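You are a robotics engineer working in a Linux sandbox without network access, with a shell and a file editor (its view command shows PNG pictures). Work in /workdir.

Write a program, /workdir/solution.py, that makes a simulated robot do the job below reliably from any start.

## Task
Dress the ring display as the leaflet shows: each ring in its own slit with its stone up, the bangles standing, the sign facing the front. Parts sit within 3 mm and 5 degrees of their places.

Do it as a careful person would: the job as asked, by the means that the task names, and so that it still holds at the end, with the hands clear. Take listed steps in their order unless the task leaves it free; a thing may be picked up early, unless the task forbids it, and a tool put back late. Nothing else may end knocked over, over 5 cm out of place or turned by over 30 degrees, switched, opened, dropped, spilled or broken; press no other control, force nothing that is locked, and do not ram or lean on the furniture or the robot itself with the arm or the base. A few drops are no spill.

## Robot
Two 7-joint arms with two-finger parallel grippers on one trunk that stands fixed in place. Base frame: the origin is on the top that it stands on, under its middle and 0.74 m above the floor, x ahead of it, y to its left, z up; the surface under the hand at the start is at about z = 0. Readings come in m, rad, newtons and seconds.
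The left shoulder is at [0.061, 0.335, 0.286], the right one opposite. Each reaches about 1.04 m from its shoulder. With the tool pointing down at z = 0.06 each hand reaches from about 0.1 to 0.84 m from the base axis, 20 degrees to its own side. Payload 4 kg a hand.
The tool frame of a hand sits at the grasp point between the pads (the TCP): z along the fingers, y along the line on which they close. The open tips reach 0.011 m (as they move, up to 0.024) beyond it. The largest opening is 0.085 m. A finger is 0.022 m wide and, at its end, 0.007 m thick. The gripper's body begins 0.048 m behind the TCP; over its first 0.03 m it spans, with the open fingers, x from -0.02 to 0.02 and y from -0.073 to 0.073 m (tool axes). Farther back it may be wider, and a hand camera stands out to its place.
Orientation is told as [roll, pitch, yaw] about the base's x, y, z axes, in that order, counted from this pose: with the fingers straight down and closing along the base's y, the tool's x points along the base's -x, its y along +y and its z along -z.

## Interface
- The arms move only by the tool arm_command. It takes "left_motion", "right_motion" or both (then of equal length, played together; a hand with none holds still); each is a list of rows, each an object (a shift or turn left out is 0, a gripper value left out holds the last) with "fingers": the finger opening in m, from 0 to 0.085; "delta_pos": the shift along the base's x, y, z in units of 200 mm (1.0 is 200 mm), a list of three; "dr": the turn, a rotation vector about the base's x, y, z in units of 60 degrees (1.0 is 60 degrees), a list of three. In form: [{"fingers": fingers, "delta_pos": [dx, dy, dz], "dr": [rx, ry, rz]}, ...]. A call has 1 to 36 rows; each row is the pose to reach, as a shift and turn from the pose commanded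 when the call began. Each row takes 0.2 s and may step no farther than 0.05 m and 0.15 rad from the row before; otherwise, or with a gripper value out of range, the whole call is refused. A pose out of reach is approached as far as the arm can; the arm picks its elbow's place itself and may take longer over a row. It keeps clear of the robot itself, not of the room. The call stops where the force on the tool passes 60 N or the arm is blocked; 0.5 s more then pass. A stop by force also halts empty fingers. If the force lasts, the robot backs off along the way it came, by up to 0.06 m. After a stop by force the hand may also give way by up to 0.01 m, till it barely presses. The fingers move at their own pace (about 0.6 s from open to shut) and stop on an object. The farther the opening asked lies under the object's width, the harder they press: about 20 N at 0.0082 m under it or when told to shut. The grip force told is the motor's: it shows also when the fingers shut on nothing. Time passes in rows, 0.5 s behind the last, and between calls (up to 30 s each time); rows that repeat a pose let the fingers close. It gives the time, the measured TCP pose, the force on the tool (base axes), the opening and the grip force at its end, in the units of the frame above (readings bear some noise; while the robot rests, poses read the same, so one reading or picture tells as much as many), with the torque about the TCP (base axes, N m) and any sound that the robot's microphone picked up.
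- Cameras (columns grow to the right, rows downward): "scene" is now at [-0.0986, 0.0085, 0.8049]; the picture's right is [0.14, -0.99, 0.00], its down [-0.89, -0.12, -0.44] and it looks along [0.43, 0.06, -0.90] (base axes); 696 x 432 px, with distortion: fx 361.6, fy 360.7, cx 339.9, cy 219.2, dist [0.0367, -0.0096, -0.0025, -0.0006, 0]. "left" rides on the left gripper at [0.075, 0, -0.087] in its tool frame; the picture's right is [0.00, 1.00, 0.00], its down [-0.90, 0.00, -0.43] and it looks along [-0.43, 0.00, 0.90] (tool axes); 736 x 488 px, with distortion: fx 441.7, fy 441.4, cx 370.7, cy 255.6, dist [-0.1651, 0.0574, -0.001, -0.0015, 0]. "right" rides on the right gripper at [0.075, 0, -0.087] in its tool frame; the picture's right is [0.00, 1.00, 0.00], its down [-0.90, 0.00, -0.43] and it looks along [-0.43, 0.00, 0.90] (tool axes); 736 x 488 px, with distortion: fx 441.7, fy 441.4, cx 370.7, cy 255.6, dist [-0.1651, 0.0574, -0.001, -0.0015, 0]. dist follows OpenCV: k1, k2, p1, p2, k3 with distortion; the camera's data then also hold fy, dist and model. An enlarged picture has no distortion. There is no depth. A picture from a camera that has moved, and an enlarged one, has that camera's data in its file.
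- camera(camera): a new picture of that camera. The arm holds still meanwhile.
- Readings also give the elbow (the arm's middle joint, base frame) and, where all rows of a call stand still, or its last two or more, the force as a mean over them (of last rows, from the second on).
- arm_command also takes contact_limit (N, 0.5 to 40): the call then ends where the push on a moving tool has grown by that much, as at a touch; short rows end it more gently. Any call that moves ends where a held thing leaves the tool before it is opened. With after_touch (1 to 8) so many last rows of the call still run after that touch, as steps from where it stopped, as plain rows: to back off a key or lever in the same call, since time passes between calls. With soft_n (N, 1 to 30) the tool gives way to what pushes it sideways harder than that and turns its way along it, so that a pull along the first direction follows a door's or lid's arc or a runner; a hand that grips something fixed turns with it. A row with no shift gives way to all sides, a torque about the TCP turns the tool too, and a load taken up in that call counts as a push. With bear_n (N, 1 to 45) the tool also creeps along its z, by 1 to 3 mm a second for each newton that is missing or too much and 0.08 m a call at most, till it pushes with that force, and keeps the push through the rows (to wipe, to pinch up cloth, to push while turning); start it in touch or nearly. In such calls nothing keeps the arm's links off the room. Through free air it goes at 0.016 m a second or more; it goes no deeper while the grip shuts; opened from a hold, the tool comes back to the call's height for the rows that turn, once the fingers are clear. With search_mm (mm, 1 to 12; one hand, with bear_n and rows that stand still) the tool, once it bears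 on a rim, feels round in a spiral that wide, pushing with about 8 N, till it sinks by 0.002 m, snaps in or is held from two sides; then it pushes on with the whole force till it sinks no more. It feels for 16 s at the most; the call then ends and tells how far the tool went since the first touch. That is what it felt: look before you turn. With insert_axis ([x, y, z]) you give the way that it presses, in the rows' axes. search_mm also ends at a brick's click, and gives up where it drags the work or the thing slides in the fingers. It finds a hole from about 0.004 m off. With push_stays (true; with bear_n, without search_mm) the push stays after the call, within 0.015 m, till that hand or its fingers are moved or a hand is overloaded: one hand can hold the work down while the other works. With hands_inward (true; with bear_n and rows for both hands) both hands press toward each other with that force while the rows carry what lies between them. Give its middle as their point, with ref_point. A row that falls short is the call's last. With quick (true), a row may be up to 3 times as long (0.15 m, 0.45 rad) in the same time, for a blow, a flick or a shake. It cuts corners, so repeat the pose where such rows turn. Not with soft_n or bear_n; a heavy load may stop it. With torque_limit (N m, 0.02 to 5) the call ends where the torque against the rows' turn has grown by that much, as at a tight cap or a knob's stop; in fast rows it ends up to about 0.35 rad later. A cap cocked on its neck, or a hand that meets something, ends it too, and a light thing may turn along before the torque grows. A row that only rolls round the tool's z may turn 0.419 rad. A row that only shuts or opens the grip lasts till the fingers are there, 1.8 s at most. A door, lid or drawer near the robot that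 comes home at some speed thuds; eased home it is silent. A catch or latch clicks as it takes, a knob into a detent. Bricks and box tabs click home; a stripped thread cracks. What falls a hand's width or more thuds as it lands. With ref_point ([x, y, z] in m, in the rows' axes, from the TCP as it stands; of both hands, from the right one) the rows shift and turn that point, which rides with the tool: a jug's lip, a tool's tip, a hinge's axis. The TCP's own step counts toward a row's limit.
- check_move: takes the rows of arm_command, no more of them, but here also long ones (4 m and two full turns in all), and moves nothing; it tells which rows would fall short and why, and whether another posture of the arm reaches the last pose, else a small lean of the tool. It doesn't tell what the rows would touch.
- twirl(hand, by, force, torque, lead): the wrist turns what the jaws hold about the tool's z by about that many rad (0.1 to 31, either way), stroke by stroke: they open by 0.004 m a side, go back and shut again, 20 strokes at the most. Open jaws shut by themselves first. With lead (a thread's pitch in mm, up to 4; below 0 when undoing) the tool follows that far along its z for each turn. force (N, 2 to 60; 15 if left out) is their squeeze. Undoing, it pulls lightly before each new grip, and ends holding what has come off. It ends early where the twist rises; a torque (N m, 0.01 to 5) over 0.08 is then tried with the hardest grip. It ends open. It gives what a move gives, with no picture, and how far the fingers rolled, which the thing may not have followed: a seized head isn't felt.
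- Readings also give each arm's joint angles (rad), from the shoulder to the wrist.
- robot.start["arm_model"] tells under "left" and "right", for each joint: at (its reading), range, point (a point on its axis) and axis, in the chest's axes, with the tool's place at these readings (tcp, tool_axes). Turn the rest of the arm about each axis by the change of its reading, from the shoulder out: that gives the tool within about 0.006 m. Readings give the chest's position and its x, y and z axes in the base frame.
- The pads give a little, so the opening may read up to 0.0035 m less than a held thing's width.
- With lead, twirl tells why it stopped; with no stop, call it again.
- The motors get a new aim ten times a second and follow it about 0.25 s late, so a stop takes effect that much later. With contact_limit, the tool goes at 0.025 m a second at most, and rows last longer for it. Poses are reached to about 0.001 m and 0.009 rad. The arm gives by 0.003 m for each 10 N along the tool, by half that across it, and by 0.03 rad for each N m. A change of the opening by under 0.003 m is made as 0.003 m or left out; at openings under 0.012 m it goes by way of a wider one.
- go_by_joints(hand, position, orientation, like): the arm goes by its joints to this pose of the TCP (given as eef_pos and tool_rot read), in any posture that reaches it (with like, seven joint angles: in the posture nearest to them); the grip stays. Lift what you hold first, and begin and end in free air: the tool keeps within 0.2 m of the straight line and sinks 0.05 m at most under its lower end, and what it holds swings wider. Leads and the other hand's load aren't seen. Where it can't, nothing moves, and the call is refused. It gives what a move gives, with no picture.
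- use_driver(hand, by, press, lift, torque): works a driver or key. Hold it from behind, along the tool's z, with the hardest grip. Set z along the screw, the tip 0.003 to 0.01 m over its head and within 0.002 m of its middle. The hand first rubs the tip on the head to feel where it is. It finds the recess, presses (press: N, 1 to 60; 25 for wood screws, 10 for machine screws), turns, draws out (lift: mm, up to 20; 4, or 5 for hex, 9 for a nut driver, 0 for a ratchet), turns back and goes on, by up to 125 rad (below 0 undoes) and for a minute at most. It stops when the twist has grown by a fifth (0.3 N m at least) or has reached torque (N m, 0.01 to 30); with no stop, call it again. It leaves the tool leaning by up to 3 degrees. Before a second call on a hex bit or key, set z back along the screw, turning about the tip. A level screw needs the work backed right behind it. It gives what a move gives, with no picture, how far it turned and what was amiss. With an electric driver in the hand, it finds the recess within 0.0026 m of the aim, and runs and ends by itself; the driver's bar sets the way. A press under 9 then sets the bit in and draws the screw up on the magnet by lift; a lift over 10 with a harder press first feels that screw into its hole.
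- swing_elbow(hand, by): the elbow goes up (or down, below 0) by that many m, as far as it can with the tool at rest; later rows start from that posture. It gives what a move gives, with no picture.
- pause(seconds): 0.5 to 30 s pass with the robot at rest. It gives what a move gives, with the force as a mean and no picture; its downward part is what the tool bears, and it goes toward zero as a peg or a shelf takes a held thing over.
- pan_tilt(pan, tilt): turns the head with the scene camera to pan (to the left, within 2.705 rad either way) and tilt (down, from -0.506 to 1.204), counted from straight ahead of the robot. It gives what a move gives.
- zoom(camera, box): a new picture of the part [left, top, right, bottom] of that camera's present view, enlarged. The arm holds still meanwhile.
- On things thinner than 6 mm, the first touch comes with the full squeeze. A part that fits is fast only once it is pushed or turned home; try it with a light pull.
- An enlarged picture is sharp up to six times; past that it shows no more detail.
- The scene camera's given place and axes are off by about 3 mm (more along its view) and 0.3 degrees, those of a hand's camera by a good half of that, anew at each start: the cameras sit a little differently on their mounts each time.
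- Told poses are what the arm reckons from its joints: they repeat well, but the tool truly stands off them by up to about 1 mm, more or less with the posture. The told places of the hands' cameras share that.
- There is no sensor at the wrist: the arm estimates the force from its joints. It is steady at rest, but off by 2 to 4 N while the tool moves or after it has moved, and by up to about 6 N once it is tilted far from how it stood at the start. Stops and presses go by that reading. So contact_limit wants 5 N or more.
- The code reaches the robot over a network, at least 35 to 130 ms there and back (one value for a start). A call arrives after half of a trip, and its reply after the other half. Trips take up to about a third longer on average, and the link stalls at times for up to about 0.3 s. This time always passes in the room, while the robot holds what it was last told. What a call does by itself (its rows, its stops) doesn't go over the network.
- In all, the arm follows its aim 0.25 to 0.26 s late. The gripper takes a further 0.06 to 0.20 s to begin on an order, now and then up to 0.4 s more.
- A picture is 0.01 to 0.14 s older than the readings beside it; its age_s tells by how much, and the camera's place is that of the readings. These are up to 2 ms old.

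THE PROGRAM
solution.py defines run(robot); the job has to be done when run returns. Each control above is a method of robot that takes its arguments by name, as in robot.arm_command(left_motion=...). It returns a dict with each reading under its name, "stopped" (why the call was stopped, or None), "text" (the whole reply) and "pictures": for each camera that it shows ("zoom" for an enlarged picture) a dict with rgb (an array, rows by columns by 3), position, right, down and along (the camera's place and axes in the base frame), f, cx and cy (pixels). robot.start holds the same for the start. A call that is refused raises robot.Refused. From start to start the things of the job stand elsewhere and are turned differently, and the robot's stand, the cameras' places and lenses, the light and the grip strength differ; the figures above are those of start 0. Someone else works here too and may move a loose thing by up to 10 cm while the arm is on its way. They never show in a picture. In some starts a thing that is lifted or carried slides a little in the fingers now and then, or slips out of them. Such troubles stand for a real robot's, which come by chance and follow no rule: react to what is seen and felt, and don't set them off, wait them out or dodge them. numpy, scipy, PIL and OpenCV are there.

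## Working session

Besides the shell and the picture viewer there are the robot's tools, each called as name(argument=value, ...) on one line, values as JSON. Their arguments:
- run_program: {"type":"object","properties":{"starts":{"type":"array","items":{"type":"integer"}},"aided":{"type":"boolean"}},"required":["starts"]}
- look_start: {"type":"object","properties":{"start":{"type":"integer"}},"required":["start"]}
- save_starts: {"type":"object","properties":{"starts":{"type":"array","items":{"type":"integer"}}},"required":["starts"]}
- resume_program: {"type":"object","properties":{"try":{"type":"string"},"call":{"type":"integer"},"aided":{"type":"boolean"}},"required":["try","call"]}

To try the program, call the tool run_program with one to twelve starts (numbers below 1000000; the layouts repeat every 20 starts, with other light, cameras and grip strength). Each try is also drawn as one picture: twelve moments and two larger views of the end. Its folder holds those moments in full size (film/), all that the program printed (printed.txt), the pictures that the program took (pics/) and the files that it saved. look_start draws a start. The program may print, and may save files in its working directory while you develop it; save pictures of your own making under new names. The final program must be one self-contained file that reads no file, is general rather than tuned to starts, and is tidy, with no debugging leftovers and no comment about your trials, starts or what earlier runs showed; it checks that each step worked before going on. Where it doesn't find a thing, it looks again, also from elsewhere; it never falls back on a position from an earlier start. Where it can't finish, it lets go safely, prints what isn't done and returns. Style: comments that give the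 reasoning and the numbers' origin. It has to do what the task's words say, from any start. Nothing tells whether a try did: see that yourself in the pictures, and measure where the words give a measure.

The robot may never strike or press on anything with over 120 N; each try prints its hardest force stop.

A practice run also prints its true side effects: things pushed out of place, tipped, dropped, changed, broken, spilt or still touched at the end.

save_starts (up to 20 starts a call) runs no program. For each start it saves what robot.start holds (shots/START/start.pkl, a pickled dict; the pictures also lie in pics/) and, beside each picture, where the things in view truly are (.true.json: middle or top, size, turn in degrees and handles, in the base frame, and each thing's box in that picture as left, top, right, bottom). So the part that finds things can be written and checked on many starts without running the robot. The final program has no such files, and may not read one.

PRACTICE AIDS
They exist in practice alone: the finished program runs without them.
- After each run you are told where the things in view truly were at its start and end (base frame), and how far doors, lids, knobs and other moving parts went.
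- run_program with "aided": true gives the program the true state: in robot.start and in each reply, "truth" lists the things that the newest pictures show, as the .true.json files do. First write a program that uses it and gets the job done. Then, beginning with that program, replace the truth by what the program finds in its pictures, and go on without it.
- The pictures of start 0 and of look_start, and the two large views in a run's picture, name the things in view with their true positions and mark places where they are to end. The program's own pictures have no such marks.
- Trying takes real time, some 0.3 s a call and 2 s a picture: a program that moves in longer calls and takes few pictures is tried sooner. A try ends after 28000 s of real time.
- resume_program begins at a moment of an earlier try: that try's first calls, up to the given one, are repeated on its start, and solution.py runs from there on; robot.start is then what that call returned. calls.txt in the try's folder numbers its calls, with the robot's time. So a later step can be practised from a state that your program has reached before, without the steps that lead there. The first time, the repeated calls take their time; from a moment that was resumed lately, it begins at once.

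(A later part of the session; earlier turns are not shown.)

View /workdir/v/a.png

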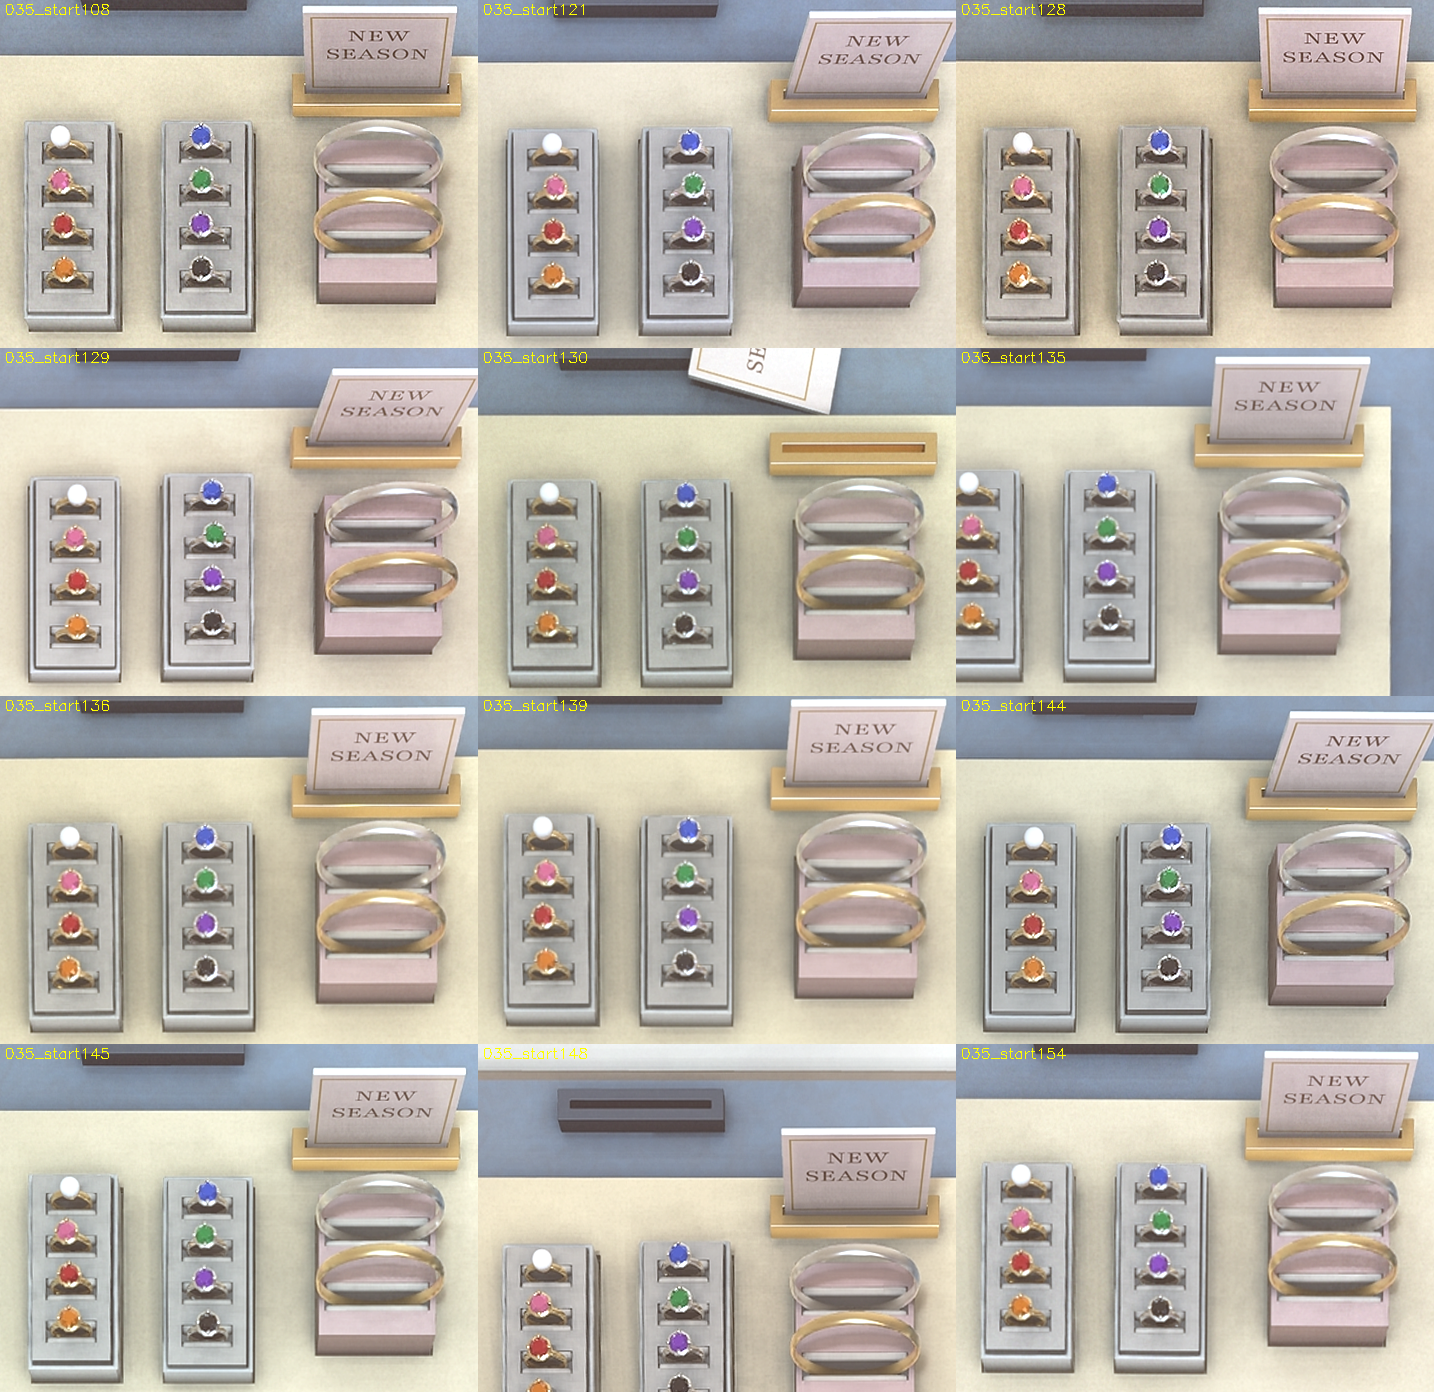

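```bash
cd /workdir && cat src/60_parts.py; cat src/70_table.py
```

```text
# ---------------------------------------------------------------- parts and their places

@dataclass(eq=False)
class Grip:
    tool: np.ndarray        # the tool's pose in the part's frame, with the fingers shut on it
    width: float
    cost: float = 0
    sole: np.ndarray = None     # for a part that lies flat: where the fingertips meet the ground, in the tool frame

    @property
    def flat(self):
        return self.sole is not None

    def turned(self, turn, about=np.zeros(3), cost=0):
        return replace(self, tool=pose(about, turn) @ pose(-about) @ self.tool, cost=self.cost + cost)


def pinches(point, closing, down, width, depth, cost=0, leans=(0,)):
    """Grips at a point, with the camera on either side. The fingers reach `depth` past the
    point; where they lean about the closing line, their leading corner does."""
    grips = []
    for lean, side in itertools.product(np.array(leans) * DEG, (1, -1)):
        tool = pose(point)
        tool[:3, :3] = np.column_stack([side * np.cross(closing, down), side * closing, down])
        inset = (depth - 11 * abs(np.sin(lean))) / np.cos(lean)
        grips.append(Grip(tool @ pose(turn=lean * Y) @ pose((inset - tip(width)) * Z), width, cost))
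    return grips


def flat_pinches(point, closing, down, width, cost=0, aside=0):
    """Grips with the fingertips on the ground, their middles `aside` of the point. Where the hand
    leans, they stand on a rounded corner, and only that is low enough to take the part."""
    soles = {lean: pose((-7.5 * np.sign(lean), 0, tip(width) - 3.5), -lean * DEG * Y) @ pose(3.5 * Z)
             for lean in (0, -15, 15, -30, 30)}
    return [Grip(grip.tool @ soles[0] @ inv(sole), width, cost + abs(lean) / 5, sole)
            for lean, sole in soles.items() for grip in pinches(point + aside * (not lean), closing, down, width, 0)]


def all_round(grips, count):
    """The grips repeated about the part's x."""
    return [grip.turned(angle * X) for angle in np.linspace(0, 2 * np.pi, count, endpoint=False) for grip in grips]


def stances(turns, count, height, span=2 * np.pi):
    """Each of the turns at `count` headings."""
    headings = pose(height * Z, np.linspace(0, span, count, endpoint=False)[:, None] * Z)
    return (headings[:, None] @ pose(turn=turns).reshape(-1, 4, 4)).reshape(-1, 4, 4)


@dataclass(eq=False)
class Kind:
    shape: Shape
    grips: list
    stances: np.ndarray     # how it may be found lying about
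    rests: np.ndarray       # how it lies at rest, on ground at z = 0
    least: float            # the least quality of a true fit
    play: tuple = (0.8, 0.8, 0.15, 0.15, 0.15, 1)     # mm and degrees by which it varies in its seat
    sways: np.ndarray = field(default_factory=lambda: np.eye(4)[None])      # how it may have tipped in its seat
    twists: np.ndarray = field(default_factory=lambda: np.eye(4)[None])     # how it may snap round in the fingers
    tilt: float = 3.6       # degrees of tilt that pass at the first try
    askew: float = 0.7      # degrees by which it may lean against the faces of the fingers
    blur: float = 5         # px for the search: about a tenth of its size
    homes: list = field(default_factory=list)       # its slots in the holders, on the stand
    sunk: float = 0         # how deep it stands in these
    turns: np.ndarray = field(default_factory=lambda: pose(turn=[0 * Z, np.pi * Z]))    # that leave it alike


LEANS = (-36, -24, -12, 0, 12, 24, 36)


def box_kind(shape, least, grips):
    """Such parts lie level, or tilted across the board's edge."""
    half = -shape.bounds[0, 2]
    grips = grips + [grip.turned(np.pi * Z) for grip in grips if grip.cost]
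    return Kind(shape, grips, stances(np.array([-13, 0, 13])[:, None] * DEG * X, 30, half + 7, np.pi),
                stances(0 * Z, 4, half, np.pi), least)


def ring_kind(shape, head, width, tips):
    """A ring goes into its slit held by the head; the fingertips must end above the band's
    shoulders. Held near the camera's side of the fingers, it shows most of its band."""
    def on_head(closing, pivot, leans, cost):
        return [replace(grip, tool=grip.tool @ pose(aside * X)).turned(
                    lean * DEG * closing, pivot * Z, cost + abs(aside + 5) / 4 + abs(lean) / 12)
                for grip in pinches(tips * Z, closing, -Z, width, 0) for lean in leans for aside in (-5, 0, 7)]

    # Across the band's plane the fingers cannot meet the shoulders, however far they lean.
    heads = on_head(Y, tips, LEANS, 0) + on_head(X, head, range(-84, 85, 12), 5)
    # The head is round, so in a tight corner the fingers may also take it askew.
    grips = [grip.turned((roll * DEG, 0, yaw * DEG), head * Z, abs(roll) / 2 + abs(yaw) / 3)
             for grip in heads for roll in (0, -10, 10, -20, 20) for yaw in (0, -25, 25)]
    # A lying ring rests on its head and the far side of its band. It is taken across the band, which
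    # leaves the head free for the other hand; else end to end or by the head, to lay it in the open.
    slope = (width / 2 - 1.8) / (head + 10.3)
    lying = pose((1.55 + 10.3 * slope) * Z, (np.pi / 2 - slope) * Y)
    ahead, _, up = lying[:3, :3]
    flats = [grip.turned(angle * DEG * up, middle, abs(angle) / 15)
             for middle, offset, closing, span, cost, angles in (
                 (0 * Z, -5 * ahead, Y, 20.6, 0, (0, -20, 20, -40, 40)),
                 *[(3.2 * ahead, aside * Y, ahead, 27, 3 + abs(aside) / 4, (0, -15, 15)) for aside in (-6, 0, 6)],
                 (head * Z, 7 * ahead, Y, width, 4, (0, -25, 25)))
             for grip in flat_pinches(middle, closing, -up, span, cost, offset) for angle in angles]
    grips += flats + [grip.turned(np.pi * Z) for grip in flats]
    tilts = np.array([80, 55, 30])[:, None] * DEG * Y
    # The head has facets, and a grip on their corners may snap to the next pair of faces.
    twists = pose(head * Z, np.array([0 * Z, X, -X, Z, -Z]) * 21 * DEG) @ pose(-head * Z)
    return Kind(shape, grips, np.vstack([stances(tilts, 24, 13), stances(0 * Z, 8, 25, np.pi)]),
                stances(0 * Z, 8, 0) @ lying, 0.22, (0.3, 0.3, 0.25, 8, 2, 1.5),
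                sways=pose(turn=np.outer((0, -22, 22, -46, 46, -70, 70), DEG * X)), twists=twists, askew=4, blur=1.8,
                homes=[holder + (x, 0, 1.5) for holder in RING_HOLDERS for x in HOLDER_SLITS], sunk=9)


FRAMES = box_kind(FRAME, 0.42,
                  [grip for x in (0, 15, 30) for grip in pinches((x, 0, 9.1), Y, -Z, 44.7, 10, x / 12, LEANS)]
                  + [grip for x in (0, 25) for grip in pinches((x, 21.3, 9.1), Y, -Z, 2.1, 10, 6 + x / 12, LEANS)]
                  + pinches((47.85, 0, 9.1), X, -Z, 2.1, 10, 7, LEANS[1:-1]))
PADS = box_kind(PAD, 0.52, [grip for x in (0, 15, 30) for grip in pinches((x, 0, 9), Y, -Z, 39, 7, x / 10, LEANS)])
BLOCKS = box_kind(BLOCK, 0.5,
                  [grip for x in (0, 12, 22) for grip in pinches((x, 0, 13), Y, -Z, 58, 14, x / 8, LEANS)]
                  + [grip for y in (0, 15) for grip in pinches((0, y, 13), X, -Z, 70, 14, 1 + y / 8, LEANS)])
RINGS = ring_kind(RING, 13.3, 12.4, 10.1)
# A pearl is squeezed out unless the fingertips reach 3 past its middle; the shoulders are at 9.
PEARL_RINGS = ring_kind(PEARL_RING, 13.9, 10, 9.7)
BANGLES = Kind(BANGLE,
               all_round(pinches(30.7 * Z, X, -Z, 6, 14), 24)
               + all_round([grip for down in (X, -X) for grip in flat_pinches(-4 * Z, Y, down, 61.4)
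                            + flat_pinches(-29.7 * Z, Z, down, 2, 3)], 12),
               np.vstack([stances(np.pi / 2 * Y, 1, 10), stances([72 * DEG * Y, 55 * DEG * Y, 0 * Y], 12, 22)]),
               stances(np.pi / 2 * Y, 1, 3), 0.35, (0.4, 0.4, 0.3, 1, 2, 1.5), blur=3,
               homes=[BANGLE_HOLDER + (x, 0, 20.3) for x in HOLDER_SLOTS], sunk=13,
               turns=(pose(turn=[0 * Z, np.pi * Z])[:, None]
                      @ pose(turn=np.arange(0, 360, 12)[:, None] * DEG * X)).reshape(-1, 4, 4))
FACE_UP_OR_DOWN = [np.pi / 2 * Y, -np.pi / 2 * Y]
SIGNS = Kind(SIGN,
             [grip for y in (-15, 0, 15) for grip in pinches((0, y, 37.5), X, -Z, 3, 18, abs(y) / 8, LEANS[1:-1])]
             + [grip for down in (X, -X) for grip in flat_pinches(-5 * Z, Y, down, 70)
                + flat_pinches(0 * Z, Z, down, 75, 3)],
             np.vstack([stances(FACE_UP_OR_DOWN + [72 * DEG * Y, -72 * DEG * Y], 36, 12), stances(0 * Z, 36, 46)]),
             stances(FACE_UP_OR_DOWN, 8, 1.5),
             0.42, (0.8, 0.6, 0.2, 0.2, 1.5, 0.5),
             # It stands free up to 2.3 degrees. Once it leans on its slot, it creeps on to 6.
             sways=pose(-32 * Z, np.outer((0, -4.5, 4.5), DEG * Y)) @ pose(32 * Z), tilt=2.2, askew=0.4, blur=3,
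             homes=[SIGN_HOLDER + (0, 0, 22.5)], sunk=10, turns=np.eye(4)[None])

# Red, green and blue of the stones and the other parts, as shares of those of the deck's top.
COLOURS = {"orange": (0.93, 0.59, 0.33), "red": (0.84, 0.35, 0.39), "pink": (0.91, 0.53, 0.78),
           "pearl": (1.11, 1.2, 1.44), "black": (0.38, 0.33, 0.36), "purple": (0.63, 0.4, 0.99),
           "green": (0.39, 0.72, 0.5), "blue": (0.38, 0.44, 0.96),
           "gold": (0.87, 0.79, 0.66), "silver": (0.83, 0.82, 0.86), "sign": (0.9, 0.85, 0.96),
           "frame": (0.78, 0.82, 0.92), "pad": (0.79, 0.81, 0.89), "block": (0.97, 0.9, 1.01)}


@dataclass(eq=False)
class Thing:
    name: str
    shape: Shape
    pose: np.ndarray = None     # None while it is not known

    def solids(self):
        return placed_boxes(self.pose, self.shape.solids)


@dataclass(eq=False)
class Place:
    host: Thing
    offset: np.ndarray          # the part's pose in the host's frame
    depth: float = 0            # how far it goes in below the rim
    drop: float = 0             # how far above its seat the fingers have to let it go
    cost: float = 0

    @property
    def pose(self):
        return self.host.pose @ self.offset


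class Part(Thing):
    def __init__(self, name, kind, place):
        super().__init__(name, kind.shape)
        self.kind, self.place = kind, place
        self.colour, self.sort = COLOURS[name.split()[0]], name.split()[-1]
        self.done = False       # whether a hand's camera has seen it sit in its place
        self.tries = 0          # how often it has been taken up, or has given trouble
        self.daring = 0         # mm of the room round the hand that are given up, for want of any better grip
        self.last = None        # where it was before it was lost
        self.missed = []        # where a hand's camera has looked for it in vain

    def match(self, view, at):
        return match(view, self.shape, at, self.colour)

    def bare(self, view, at):
        """Whether the deck's colour shows in place of a host's: an empty recess has much the same outline."""
        return not self.kind.homes and match(view, self.shape, at, np.ones(3)) > max(self.match(view, at) + 0.1, 0.7)

    def plausible(self, found, view):
        """Whether a fit is of this part rather than of clutter. Without its colour, it takes a clearer outline."""
        least = self.kind.least * (1 if self.match(view, found.pose) > 0.25 else 1.35)
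        return (found.quality > least and found.coverage > 0.15 and found.evenness > 0.5
                and not self.bare(view, found.pose))

    def lose(self):
        if self.pose is not None:
            self.last, self.pose, self.done = self.pose, None, False

    def miss(self):
        self.missed.append(self.pose[:3, 3])
        self.lose()

    def alike(self, at):
        """That one of the poses which look the same as `at` that is nearest to its own."""
        poses = at @ self.kind.turns
        nearest = poses[apart(poses, self.pose)[1].argmin()]
        if self.kind is BANGLES:
            nearest = nearest @ pose(turn=rotvec(inv(nearest) @ self.pose) * X)
        return nearest

    def seated(self, seat):
        """The poses in which it may stand in a seat."""
        return (seat if self.pose is None else self.alike(seat)) @ self.kind.sways

    def settle(self, at):
        """Take up a measured pose. The part is done if that is within the task's 3 mm and 5 degrees
        of its place, less the cameras' error. A ring rests rolled by up to 4.3 degrees, so tilt has
        little margin."""
        self.pose, self.done = at, False
        if self.place.host.pose is not None:
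            seat = self.alike(self.place.pose)
            shift, turn = (at - seat)[:3, 3], rotvec(at @ inv(seat))
            self.done = (norm(shift) < 2.6 and abs(shift[2]) < 1.5 and abs(turn[2]) < 3 * DEG
                         and norm(turn[:2]) < min(self.kind.tilt + 0.2 * self.tries, 4.8) * DEG)
            if self.done and not self.kind.homes:
                # A host lies level in its place. Whichever way round it went in, its slots count from the front.
                self.pose = nudged(self.place.pose, shift * (1, 1, 0), turn * Z)


def leaflet_steps(stand):
    """The parts with their places, in the leaflet's order. Its rows run from front to back."""
    frames = [Part("frame", FRAMES, Place(stand, pose((*recess.mean(0)[:2], 4.5)), 5)) for recess in FRAME_RECESSES]
    pads = [Part("pad", PADS, Place(frame, pose(3.5 * Z), 14.6, 4.5)) for frame in frames]
    rows = ("orange", "red", "pink", "pearl"), ("black", "purple", "green", "blue")
    rings = [Part(stone + " ring", PEARL_RINGS if stone == "pearl" else RINGS, Place(pad, pose((x, 0, 10)), 9.3, 0.8))
             for pad, row in zip(pads, rows) for stone, x in zip(row, SLITS)]
    block = Part("block", BLOCKS, Place(stand, pose((*BLOCK_RECESS.mean(0)[:2], 8)), 5))
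    bangles = [Part(metal + " bangle", BANGLES, Place(block, pose((x, 0, 31.3)), 12.4))
               for metal, x in zip(("gold", "silver"), BANGLE_SLOTS)]
    sign = Part("sign", SIGNS, Place(stand, pose(SOCKET + 38.5 * Z), 10))
    return frames + pads + rings + [block] + bangles + [sign]


# ---------------------------------------------------------------- what is on the table

WORK_AREA = (40, -640, 560, 580)
# The arms' round pedestals, with their shoulders; then the table top and the head's mast.
PEDESTALS = [[box(*halves, (0, 345)) + (60, y, 0) for halves in ((53, 27), (40, 40), (27, 53))] for y in (-330, 330)]
FIXED = [*PEDESTALS[0], *PEDESTALS[1], box((-200, 900), 900, (-50, 0)), box((-70, 35), 40, (0, 900))]


class Table:
    def __init__(self, robot):
        self.robot = robot
        self.stand = Thing("stand", STAND)
        self.leaflet, self.basket = Thing("leaflet", LEAFLET), Thing("basket", BASKET)
        self.parts = leaflet_steps(self.stand)
        self.background = None      # the scene camera's first view, less the parts

    def things(self, without=None):
        return [thing for thing in [self.stand, self.leaflet, self.basket] + self.parts
                if thing.pose is not None and thing is not without]

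    def near(self, point, without=None):
        """The things that can hide some of a part at this point."""
        return [thing for thing in self.things(without) if norm(thing.pose[:3, 3] - point) < thing.shape.radius + 90]

    def obstacles(self, without=None):
        if self.stand.pose is None:
            # Before the first look: nothing stands over 120 high but the leaflet at the back.
            room = placed_boxes(np.eye(4), np.array([box((0, 900), 900, (0, 120)), box((400, 900), 450, (0, 270))]))
        else:
            # The table stands in a corner, with walls to the left and behind.
            room = placed_boxes(self.stand.pose, np.array([box(900, (640, 900), 900), box((430, 900), 900, 900)]))
        return np.vstack([placed_boxes(np.eye(4), np.array(FIXED)), room]
                         + [thing.solids() for thing in self.things(without)])

    def clutter(self, without):
        """The obstacles that stand above the felt."""
        solids = self.obstacles(without)
        return solids[solids[:, 0, 2] > DECK_TOP + FELT]

    def zoom(self, wide, points):
        pixels = wide.project(points) - BORDER
        size = np.array(wide.usable.shape[::-1]) - 2 * BORDER
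        corner_box = [*np.clip(pixels.min(0), 0, size - 20), *np.clip(pixels.max(0), 20, size)]
        return View.of(self.robot.zoom(camera="scene", box=[int(edge) for edge in corner_box])["pictures"]["zoom"])

    def overview(self):
        """The scene camera's wide view, an overhead one made of its enlargements, and the stand's fit to that."""
        xs, ys = np.linspace(*WORK_AREA[::2], 3), np.linspace(*WORK_AREA[1::2], 5)
        for pan in (0., 0.3, -0.3):
            self.robot.pan_tilt(pan=pan, tilt=1.2)
            wide = View.of(self.robot.camera(camera="scene")["pictures"]["scene"])
            tiles = [self.zoom(wide, corners(box((x0 - 12, x1 + 12), (y0 - 12, y1 + 12), (20, 20))))
                     for x0, x1 in zip(xs, xs[1:]) for y0, y1 in zip(ys, ys[1:])]
            view = overhead(tiles, WORK_AREA, 20, 0.7)
            guesses = sweep(DECK, view, pose(DECK_TOP * Z, np.arange(-45, 46, 5)[:, None] * DEG * Z), 8)[:3]
            guesses += [self.stand.pose] * (self.stand.pose is not None)
            known = [part for part in self.parts if part.pose is not None]
            if guesses and (found := fit(STAND, [view], guesses, 5, DEG, known)).quality > 0.45:
                return wide, view, found
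        raise Trouble("the deck is not to be seen")

    def survey(self):
        """Look over the table with the scene camera: check what is known, find what is not."""
        wide, view, found = self.overview()
        if self.stand.pose is None:
            # The camera judges distance worst, but the stand is known to lie flat on the table.
            self.stand.pose = pose(view.at_height(view.project(found.pose[None, :3, 3])[0], np.array(DECK_TOP)),
                                   rotvec(found.pose) * Z)
        correction = self.stand.pose @ inv(found.pose)
        if self.leaflet.pose is None:
            behind = self.zoom(wide, apply(self.stand.pose, corners(box((150, 360), 330, (-20, 260)))))
            behind.camera, wide.camera = correction @ behind.camera, correction @ wide.camera
            self.find_neighbours(behind, wide)
        view.camera = correction @ view.camera
        view = overhead([view], WORK_AREA, 20, 0.7)
        view.white = self.deck_colour(view)
        for part in self.parts:
            # A host is mostly hidden by what sits in it, but is vouched for by that too.
            if part.pose is not None and not any(other.done and other.place.host is part for other in self.parts):
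                self.confirm(part, view)
        self.search(view, self.background)
        if self.background is None:
            self.background = unexplained(view, [part for part in self.parts if part.pose is not None])

    def confirm(self, part, view):
        """A part that seems to have moved needs a closer look; one that is gone, a search."""
        evidence, found = self.weigh(part, view, part.pose, turn=5 * DEG)
        moved = norm(apply(found.pose - part.pose, part.shape.tinted), axis=1).mean()
        if found.coverage > 0.25 and (evidence == -np.inf or moved > 2.5):
            part.lose()

    def find_neighbours(self, behind, wide):
        """The leaflet leans back by 30 degrees behind the board; the basket is to its right."""
        def spread(xs, ys, z):
            return self.stand.pose @ np.array([pose((x, y, z - DECK_TOP), turn * DEG * Z)
                                               for x in xs for y in ys for turn in (-6, 0, 6)])

        guesses = spread(range(170, 261, 30), range(-150, 151, 30), 2) @ pose(turn=29 * DEG * Y)
        self.leaflet.pose = fit(LEAFLET, [behind], guesses, (20, 20, 2), (0.01, 0.02, 0.07)).pose
        guesses = spread(range(95, 216, 30), range(-560, -469, 30), 0)
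        self.basket.pose = fit(BASKET, [wide], guesses, (20, 20, 2), (0.005, 0.005, 0.07)).pose

    def without_neighbours(self, view):
        """The view less the leaflet and the basket, whose pictures and folds could pass for anything,
        and less the shoulders, which may hide one end of a part."""
        rest = view.keeping(...)
        rest.blank(apply(self.leaflet.pose, corners(box(0, 212, (-2, 303)))))
        rest.blank(apply(self.basket.pose, corners(box(136, 111, (0, 90)))))
        for pedestal in PEDESTALS:
            rest.blank(np.vstack([corners(solid) for solid in pedestal]))
        return rest.keeping(rest.shows(rest.edgels[0]))

    def deck_colour(self, view):
        """The median colour of the deck's rim, which no part covers."""
        pixels = view.project(apply(self.stand.pose, rim(box(69, 116, 0), 5)[:, :3]))
        return np.median(lookup(view.rgb, pixels[view.shows(pixels)]), axis=0)

    def weigh(self, part, view, guess, shift=0.8, turn=2 * DEG, tries=12, strict=True):
        """Fit a part near a guess, and tell how much speaks for its being there."""
        found = fit(part.shape, [view], guess, shift, turn, self.near(guess[:3, 3], part), tries)
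        if strict and not part.plausible(found, view):
            return -np.inf, found
        # It is likelier where it was last, unless a hand's camera has missed it there.
        doubt = 0.15 * sum(norm(found.pose[:3, 3] - at) < 12 for at in part.missed)
        doubt -= 0.13 * (part.last is not None and apart(part.last, found.pose)[0] < 6)
        return found.score * found.evenness + TINT * part.match(view, found.pose) - doubt, found

    def vacant(self, part, at):
        """Whether a part at this pose would be clear of the other parts, slots aside."""
        others = [other for other in self.parts if other.pose is not None and other is not part]
        hosts = [other for other in others if other.shape is part.place.host.shape
                 and norm(at[:2, 3] - other.pose[:2, 3]) < other.shape.radius]
        solids = [other.solids() for other in others if other not in hosts]
        return not solids or clearance(placed_boxes(at[None], part.shape.solids), np.vstack(solids), 1)[0] > -2

    def ready(self, part):
        """Whether the part's place is there and free."""
        host = part.place.host
        return (host is self.stand or host.done) and self.vacant(part, part.place.pose)

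    def seats(self, part):
        """The free places, in the holders and on the deck, that are made for such a part."""
        places = [Place(self.stand, pose(home), part.kind.sunk, part.place.drop) for home in part.kind.homes]
        places += [other.place for other in self.parts
                   if other.sort == part.sort and other.place.host.pose is not None]
        return [place for place in places if self.vacant(part, place.pose)]

    def search(self, view, background=None):
        """Look for the lost parts in an overhead view: upright in the slots first, then anywhere."""
        def take_best(tries, least):
            evidence, found = max(tries, key=lambda one: one[0], default=(-np.inf, None))
            if evidence > least:
                part.pose = found.pose

        def in_seats():
            return [guess for seat in self.seats(part) for guess in part.seated(seat.pose)]

        for part in self.parts:
            if part.pose is None and part.kind.homes:
                take_best([self.weigh(part, view, guess, turn=5 * DEG) for guess in in_seats()
                           if guess[2, 2] > 0.99 and part.match(view, guess) > 0.4], 0.2)
        fresh = self.without_neighbours(view if background is None else view.keeping(~steady(view, background)))
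        for part in self.parts:
            if part.pose is None:
                rest = unexplained(fresh, [thing for thing in [self.stand] + self.parts if thing.pose is not None])
                hints = sweep(part.shape, rest, part.kind.stances, part.kind.blur, part.colour)[:12]
                rough = [self.weigh(part, rest, self.rested(part, hint, view.eye), (3, 3, 1.5), 6 * DEG, strict=False)
                         for hint in hints]
                # A closer try at the first hint and at the best two of the rough fits.
                rough = rough[:1] + sorted(rough[1:], key=lambda one: -one[0])[:2]
                tries = [self.weigh(part, rest, self.rested(part, found.pose, view.eye), (3, 3, 1.5), 8 * DEG, 60)
                         for _, found in rough]
                tries += [self.weigh(part, view if part.match(view, guess) > 0.4 else rest, guess, turn=5 * DEG)
                          for guess in in_seats()]
                take_best([one for one in tries if self.vacant(part, one[1].pose)], 0.15)

    def ground(self, point, without):
        """The height of whatever is under a point."""
        drop = point[2]
        for thing in self.near(point, without):
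            enter, leave = ray_spans(apply(inv(thing.pose), point[None]), -thing.pose[None, 2, :3], thing.shape.solids)
            drop = enter[(leave > enter) & (leave > 0)].min(initial=drop)
        return point[2] - drop

    def lying(self, part, at):
        """The pose nearest to `at` in which the part would lie at rest on the ground."""
        rests = (part.kind.rests[:, None] @ part.kind.turns).reshape(-1, 4, 4)
        ups = rests[:, 2, :3] @ at[:3, :3].T
        rest = ups[:, 2].argmax()
        height = self.ground(at[:3, 3] + 3 * Z, part) + rests[rest, 2, 3]
        return nudged(at, (height - at[2, 3]) * Z, swing(ups[rest], Z))

    def suited(self, part, grip):
        """The grip for the part as it lies now: a flat one stands square on the ground."""
        if not grip.flat:
            return grip
        sole = part.pose @ grip.tool @ grip.sole
        if angle_between(sole[:3, 2], -Z) > 40 * DEG:
            return replace(grip, cost=np.inf)
        fingers = apply(sole, np.outer((1, -1), (0, grip.width / 2 + 4, 0)))
        height = max(part.pose[2, 3] - 9, *[self.ground(finger + 4 * Z, part) + 0.5 for finger in fingers])
        sole = nudged(sole, (height - sole[2, 3]) * Z, swing(sole[:3, 2], -Z))
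        cost = grip.cost if height < part.pose[2, 3] + 1 else np.inf
        return replace(grip, tool=inv(part.pose) @ sole @ inv(grip.sole), cost=cost)

    def rested(self, part, guess, eye):
        """The guess moved along the line of sight until the part rests on something."""
        way = unit(guess[:3, 3] - eye)
        poses = nudged(guess, np.arange(25, -60, -1)[:, None] * way)
        free = clearance(placed_boxes(poses, part.shape.solids), self.obstacles(part), 1) > -1.5
        return poses[free.argmax()] if free.any() else guess
```

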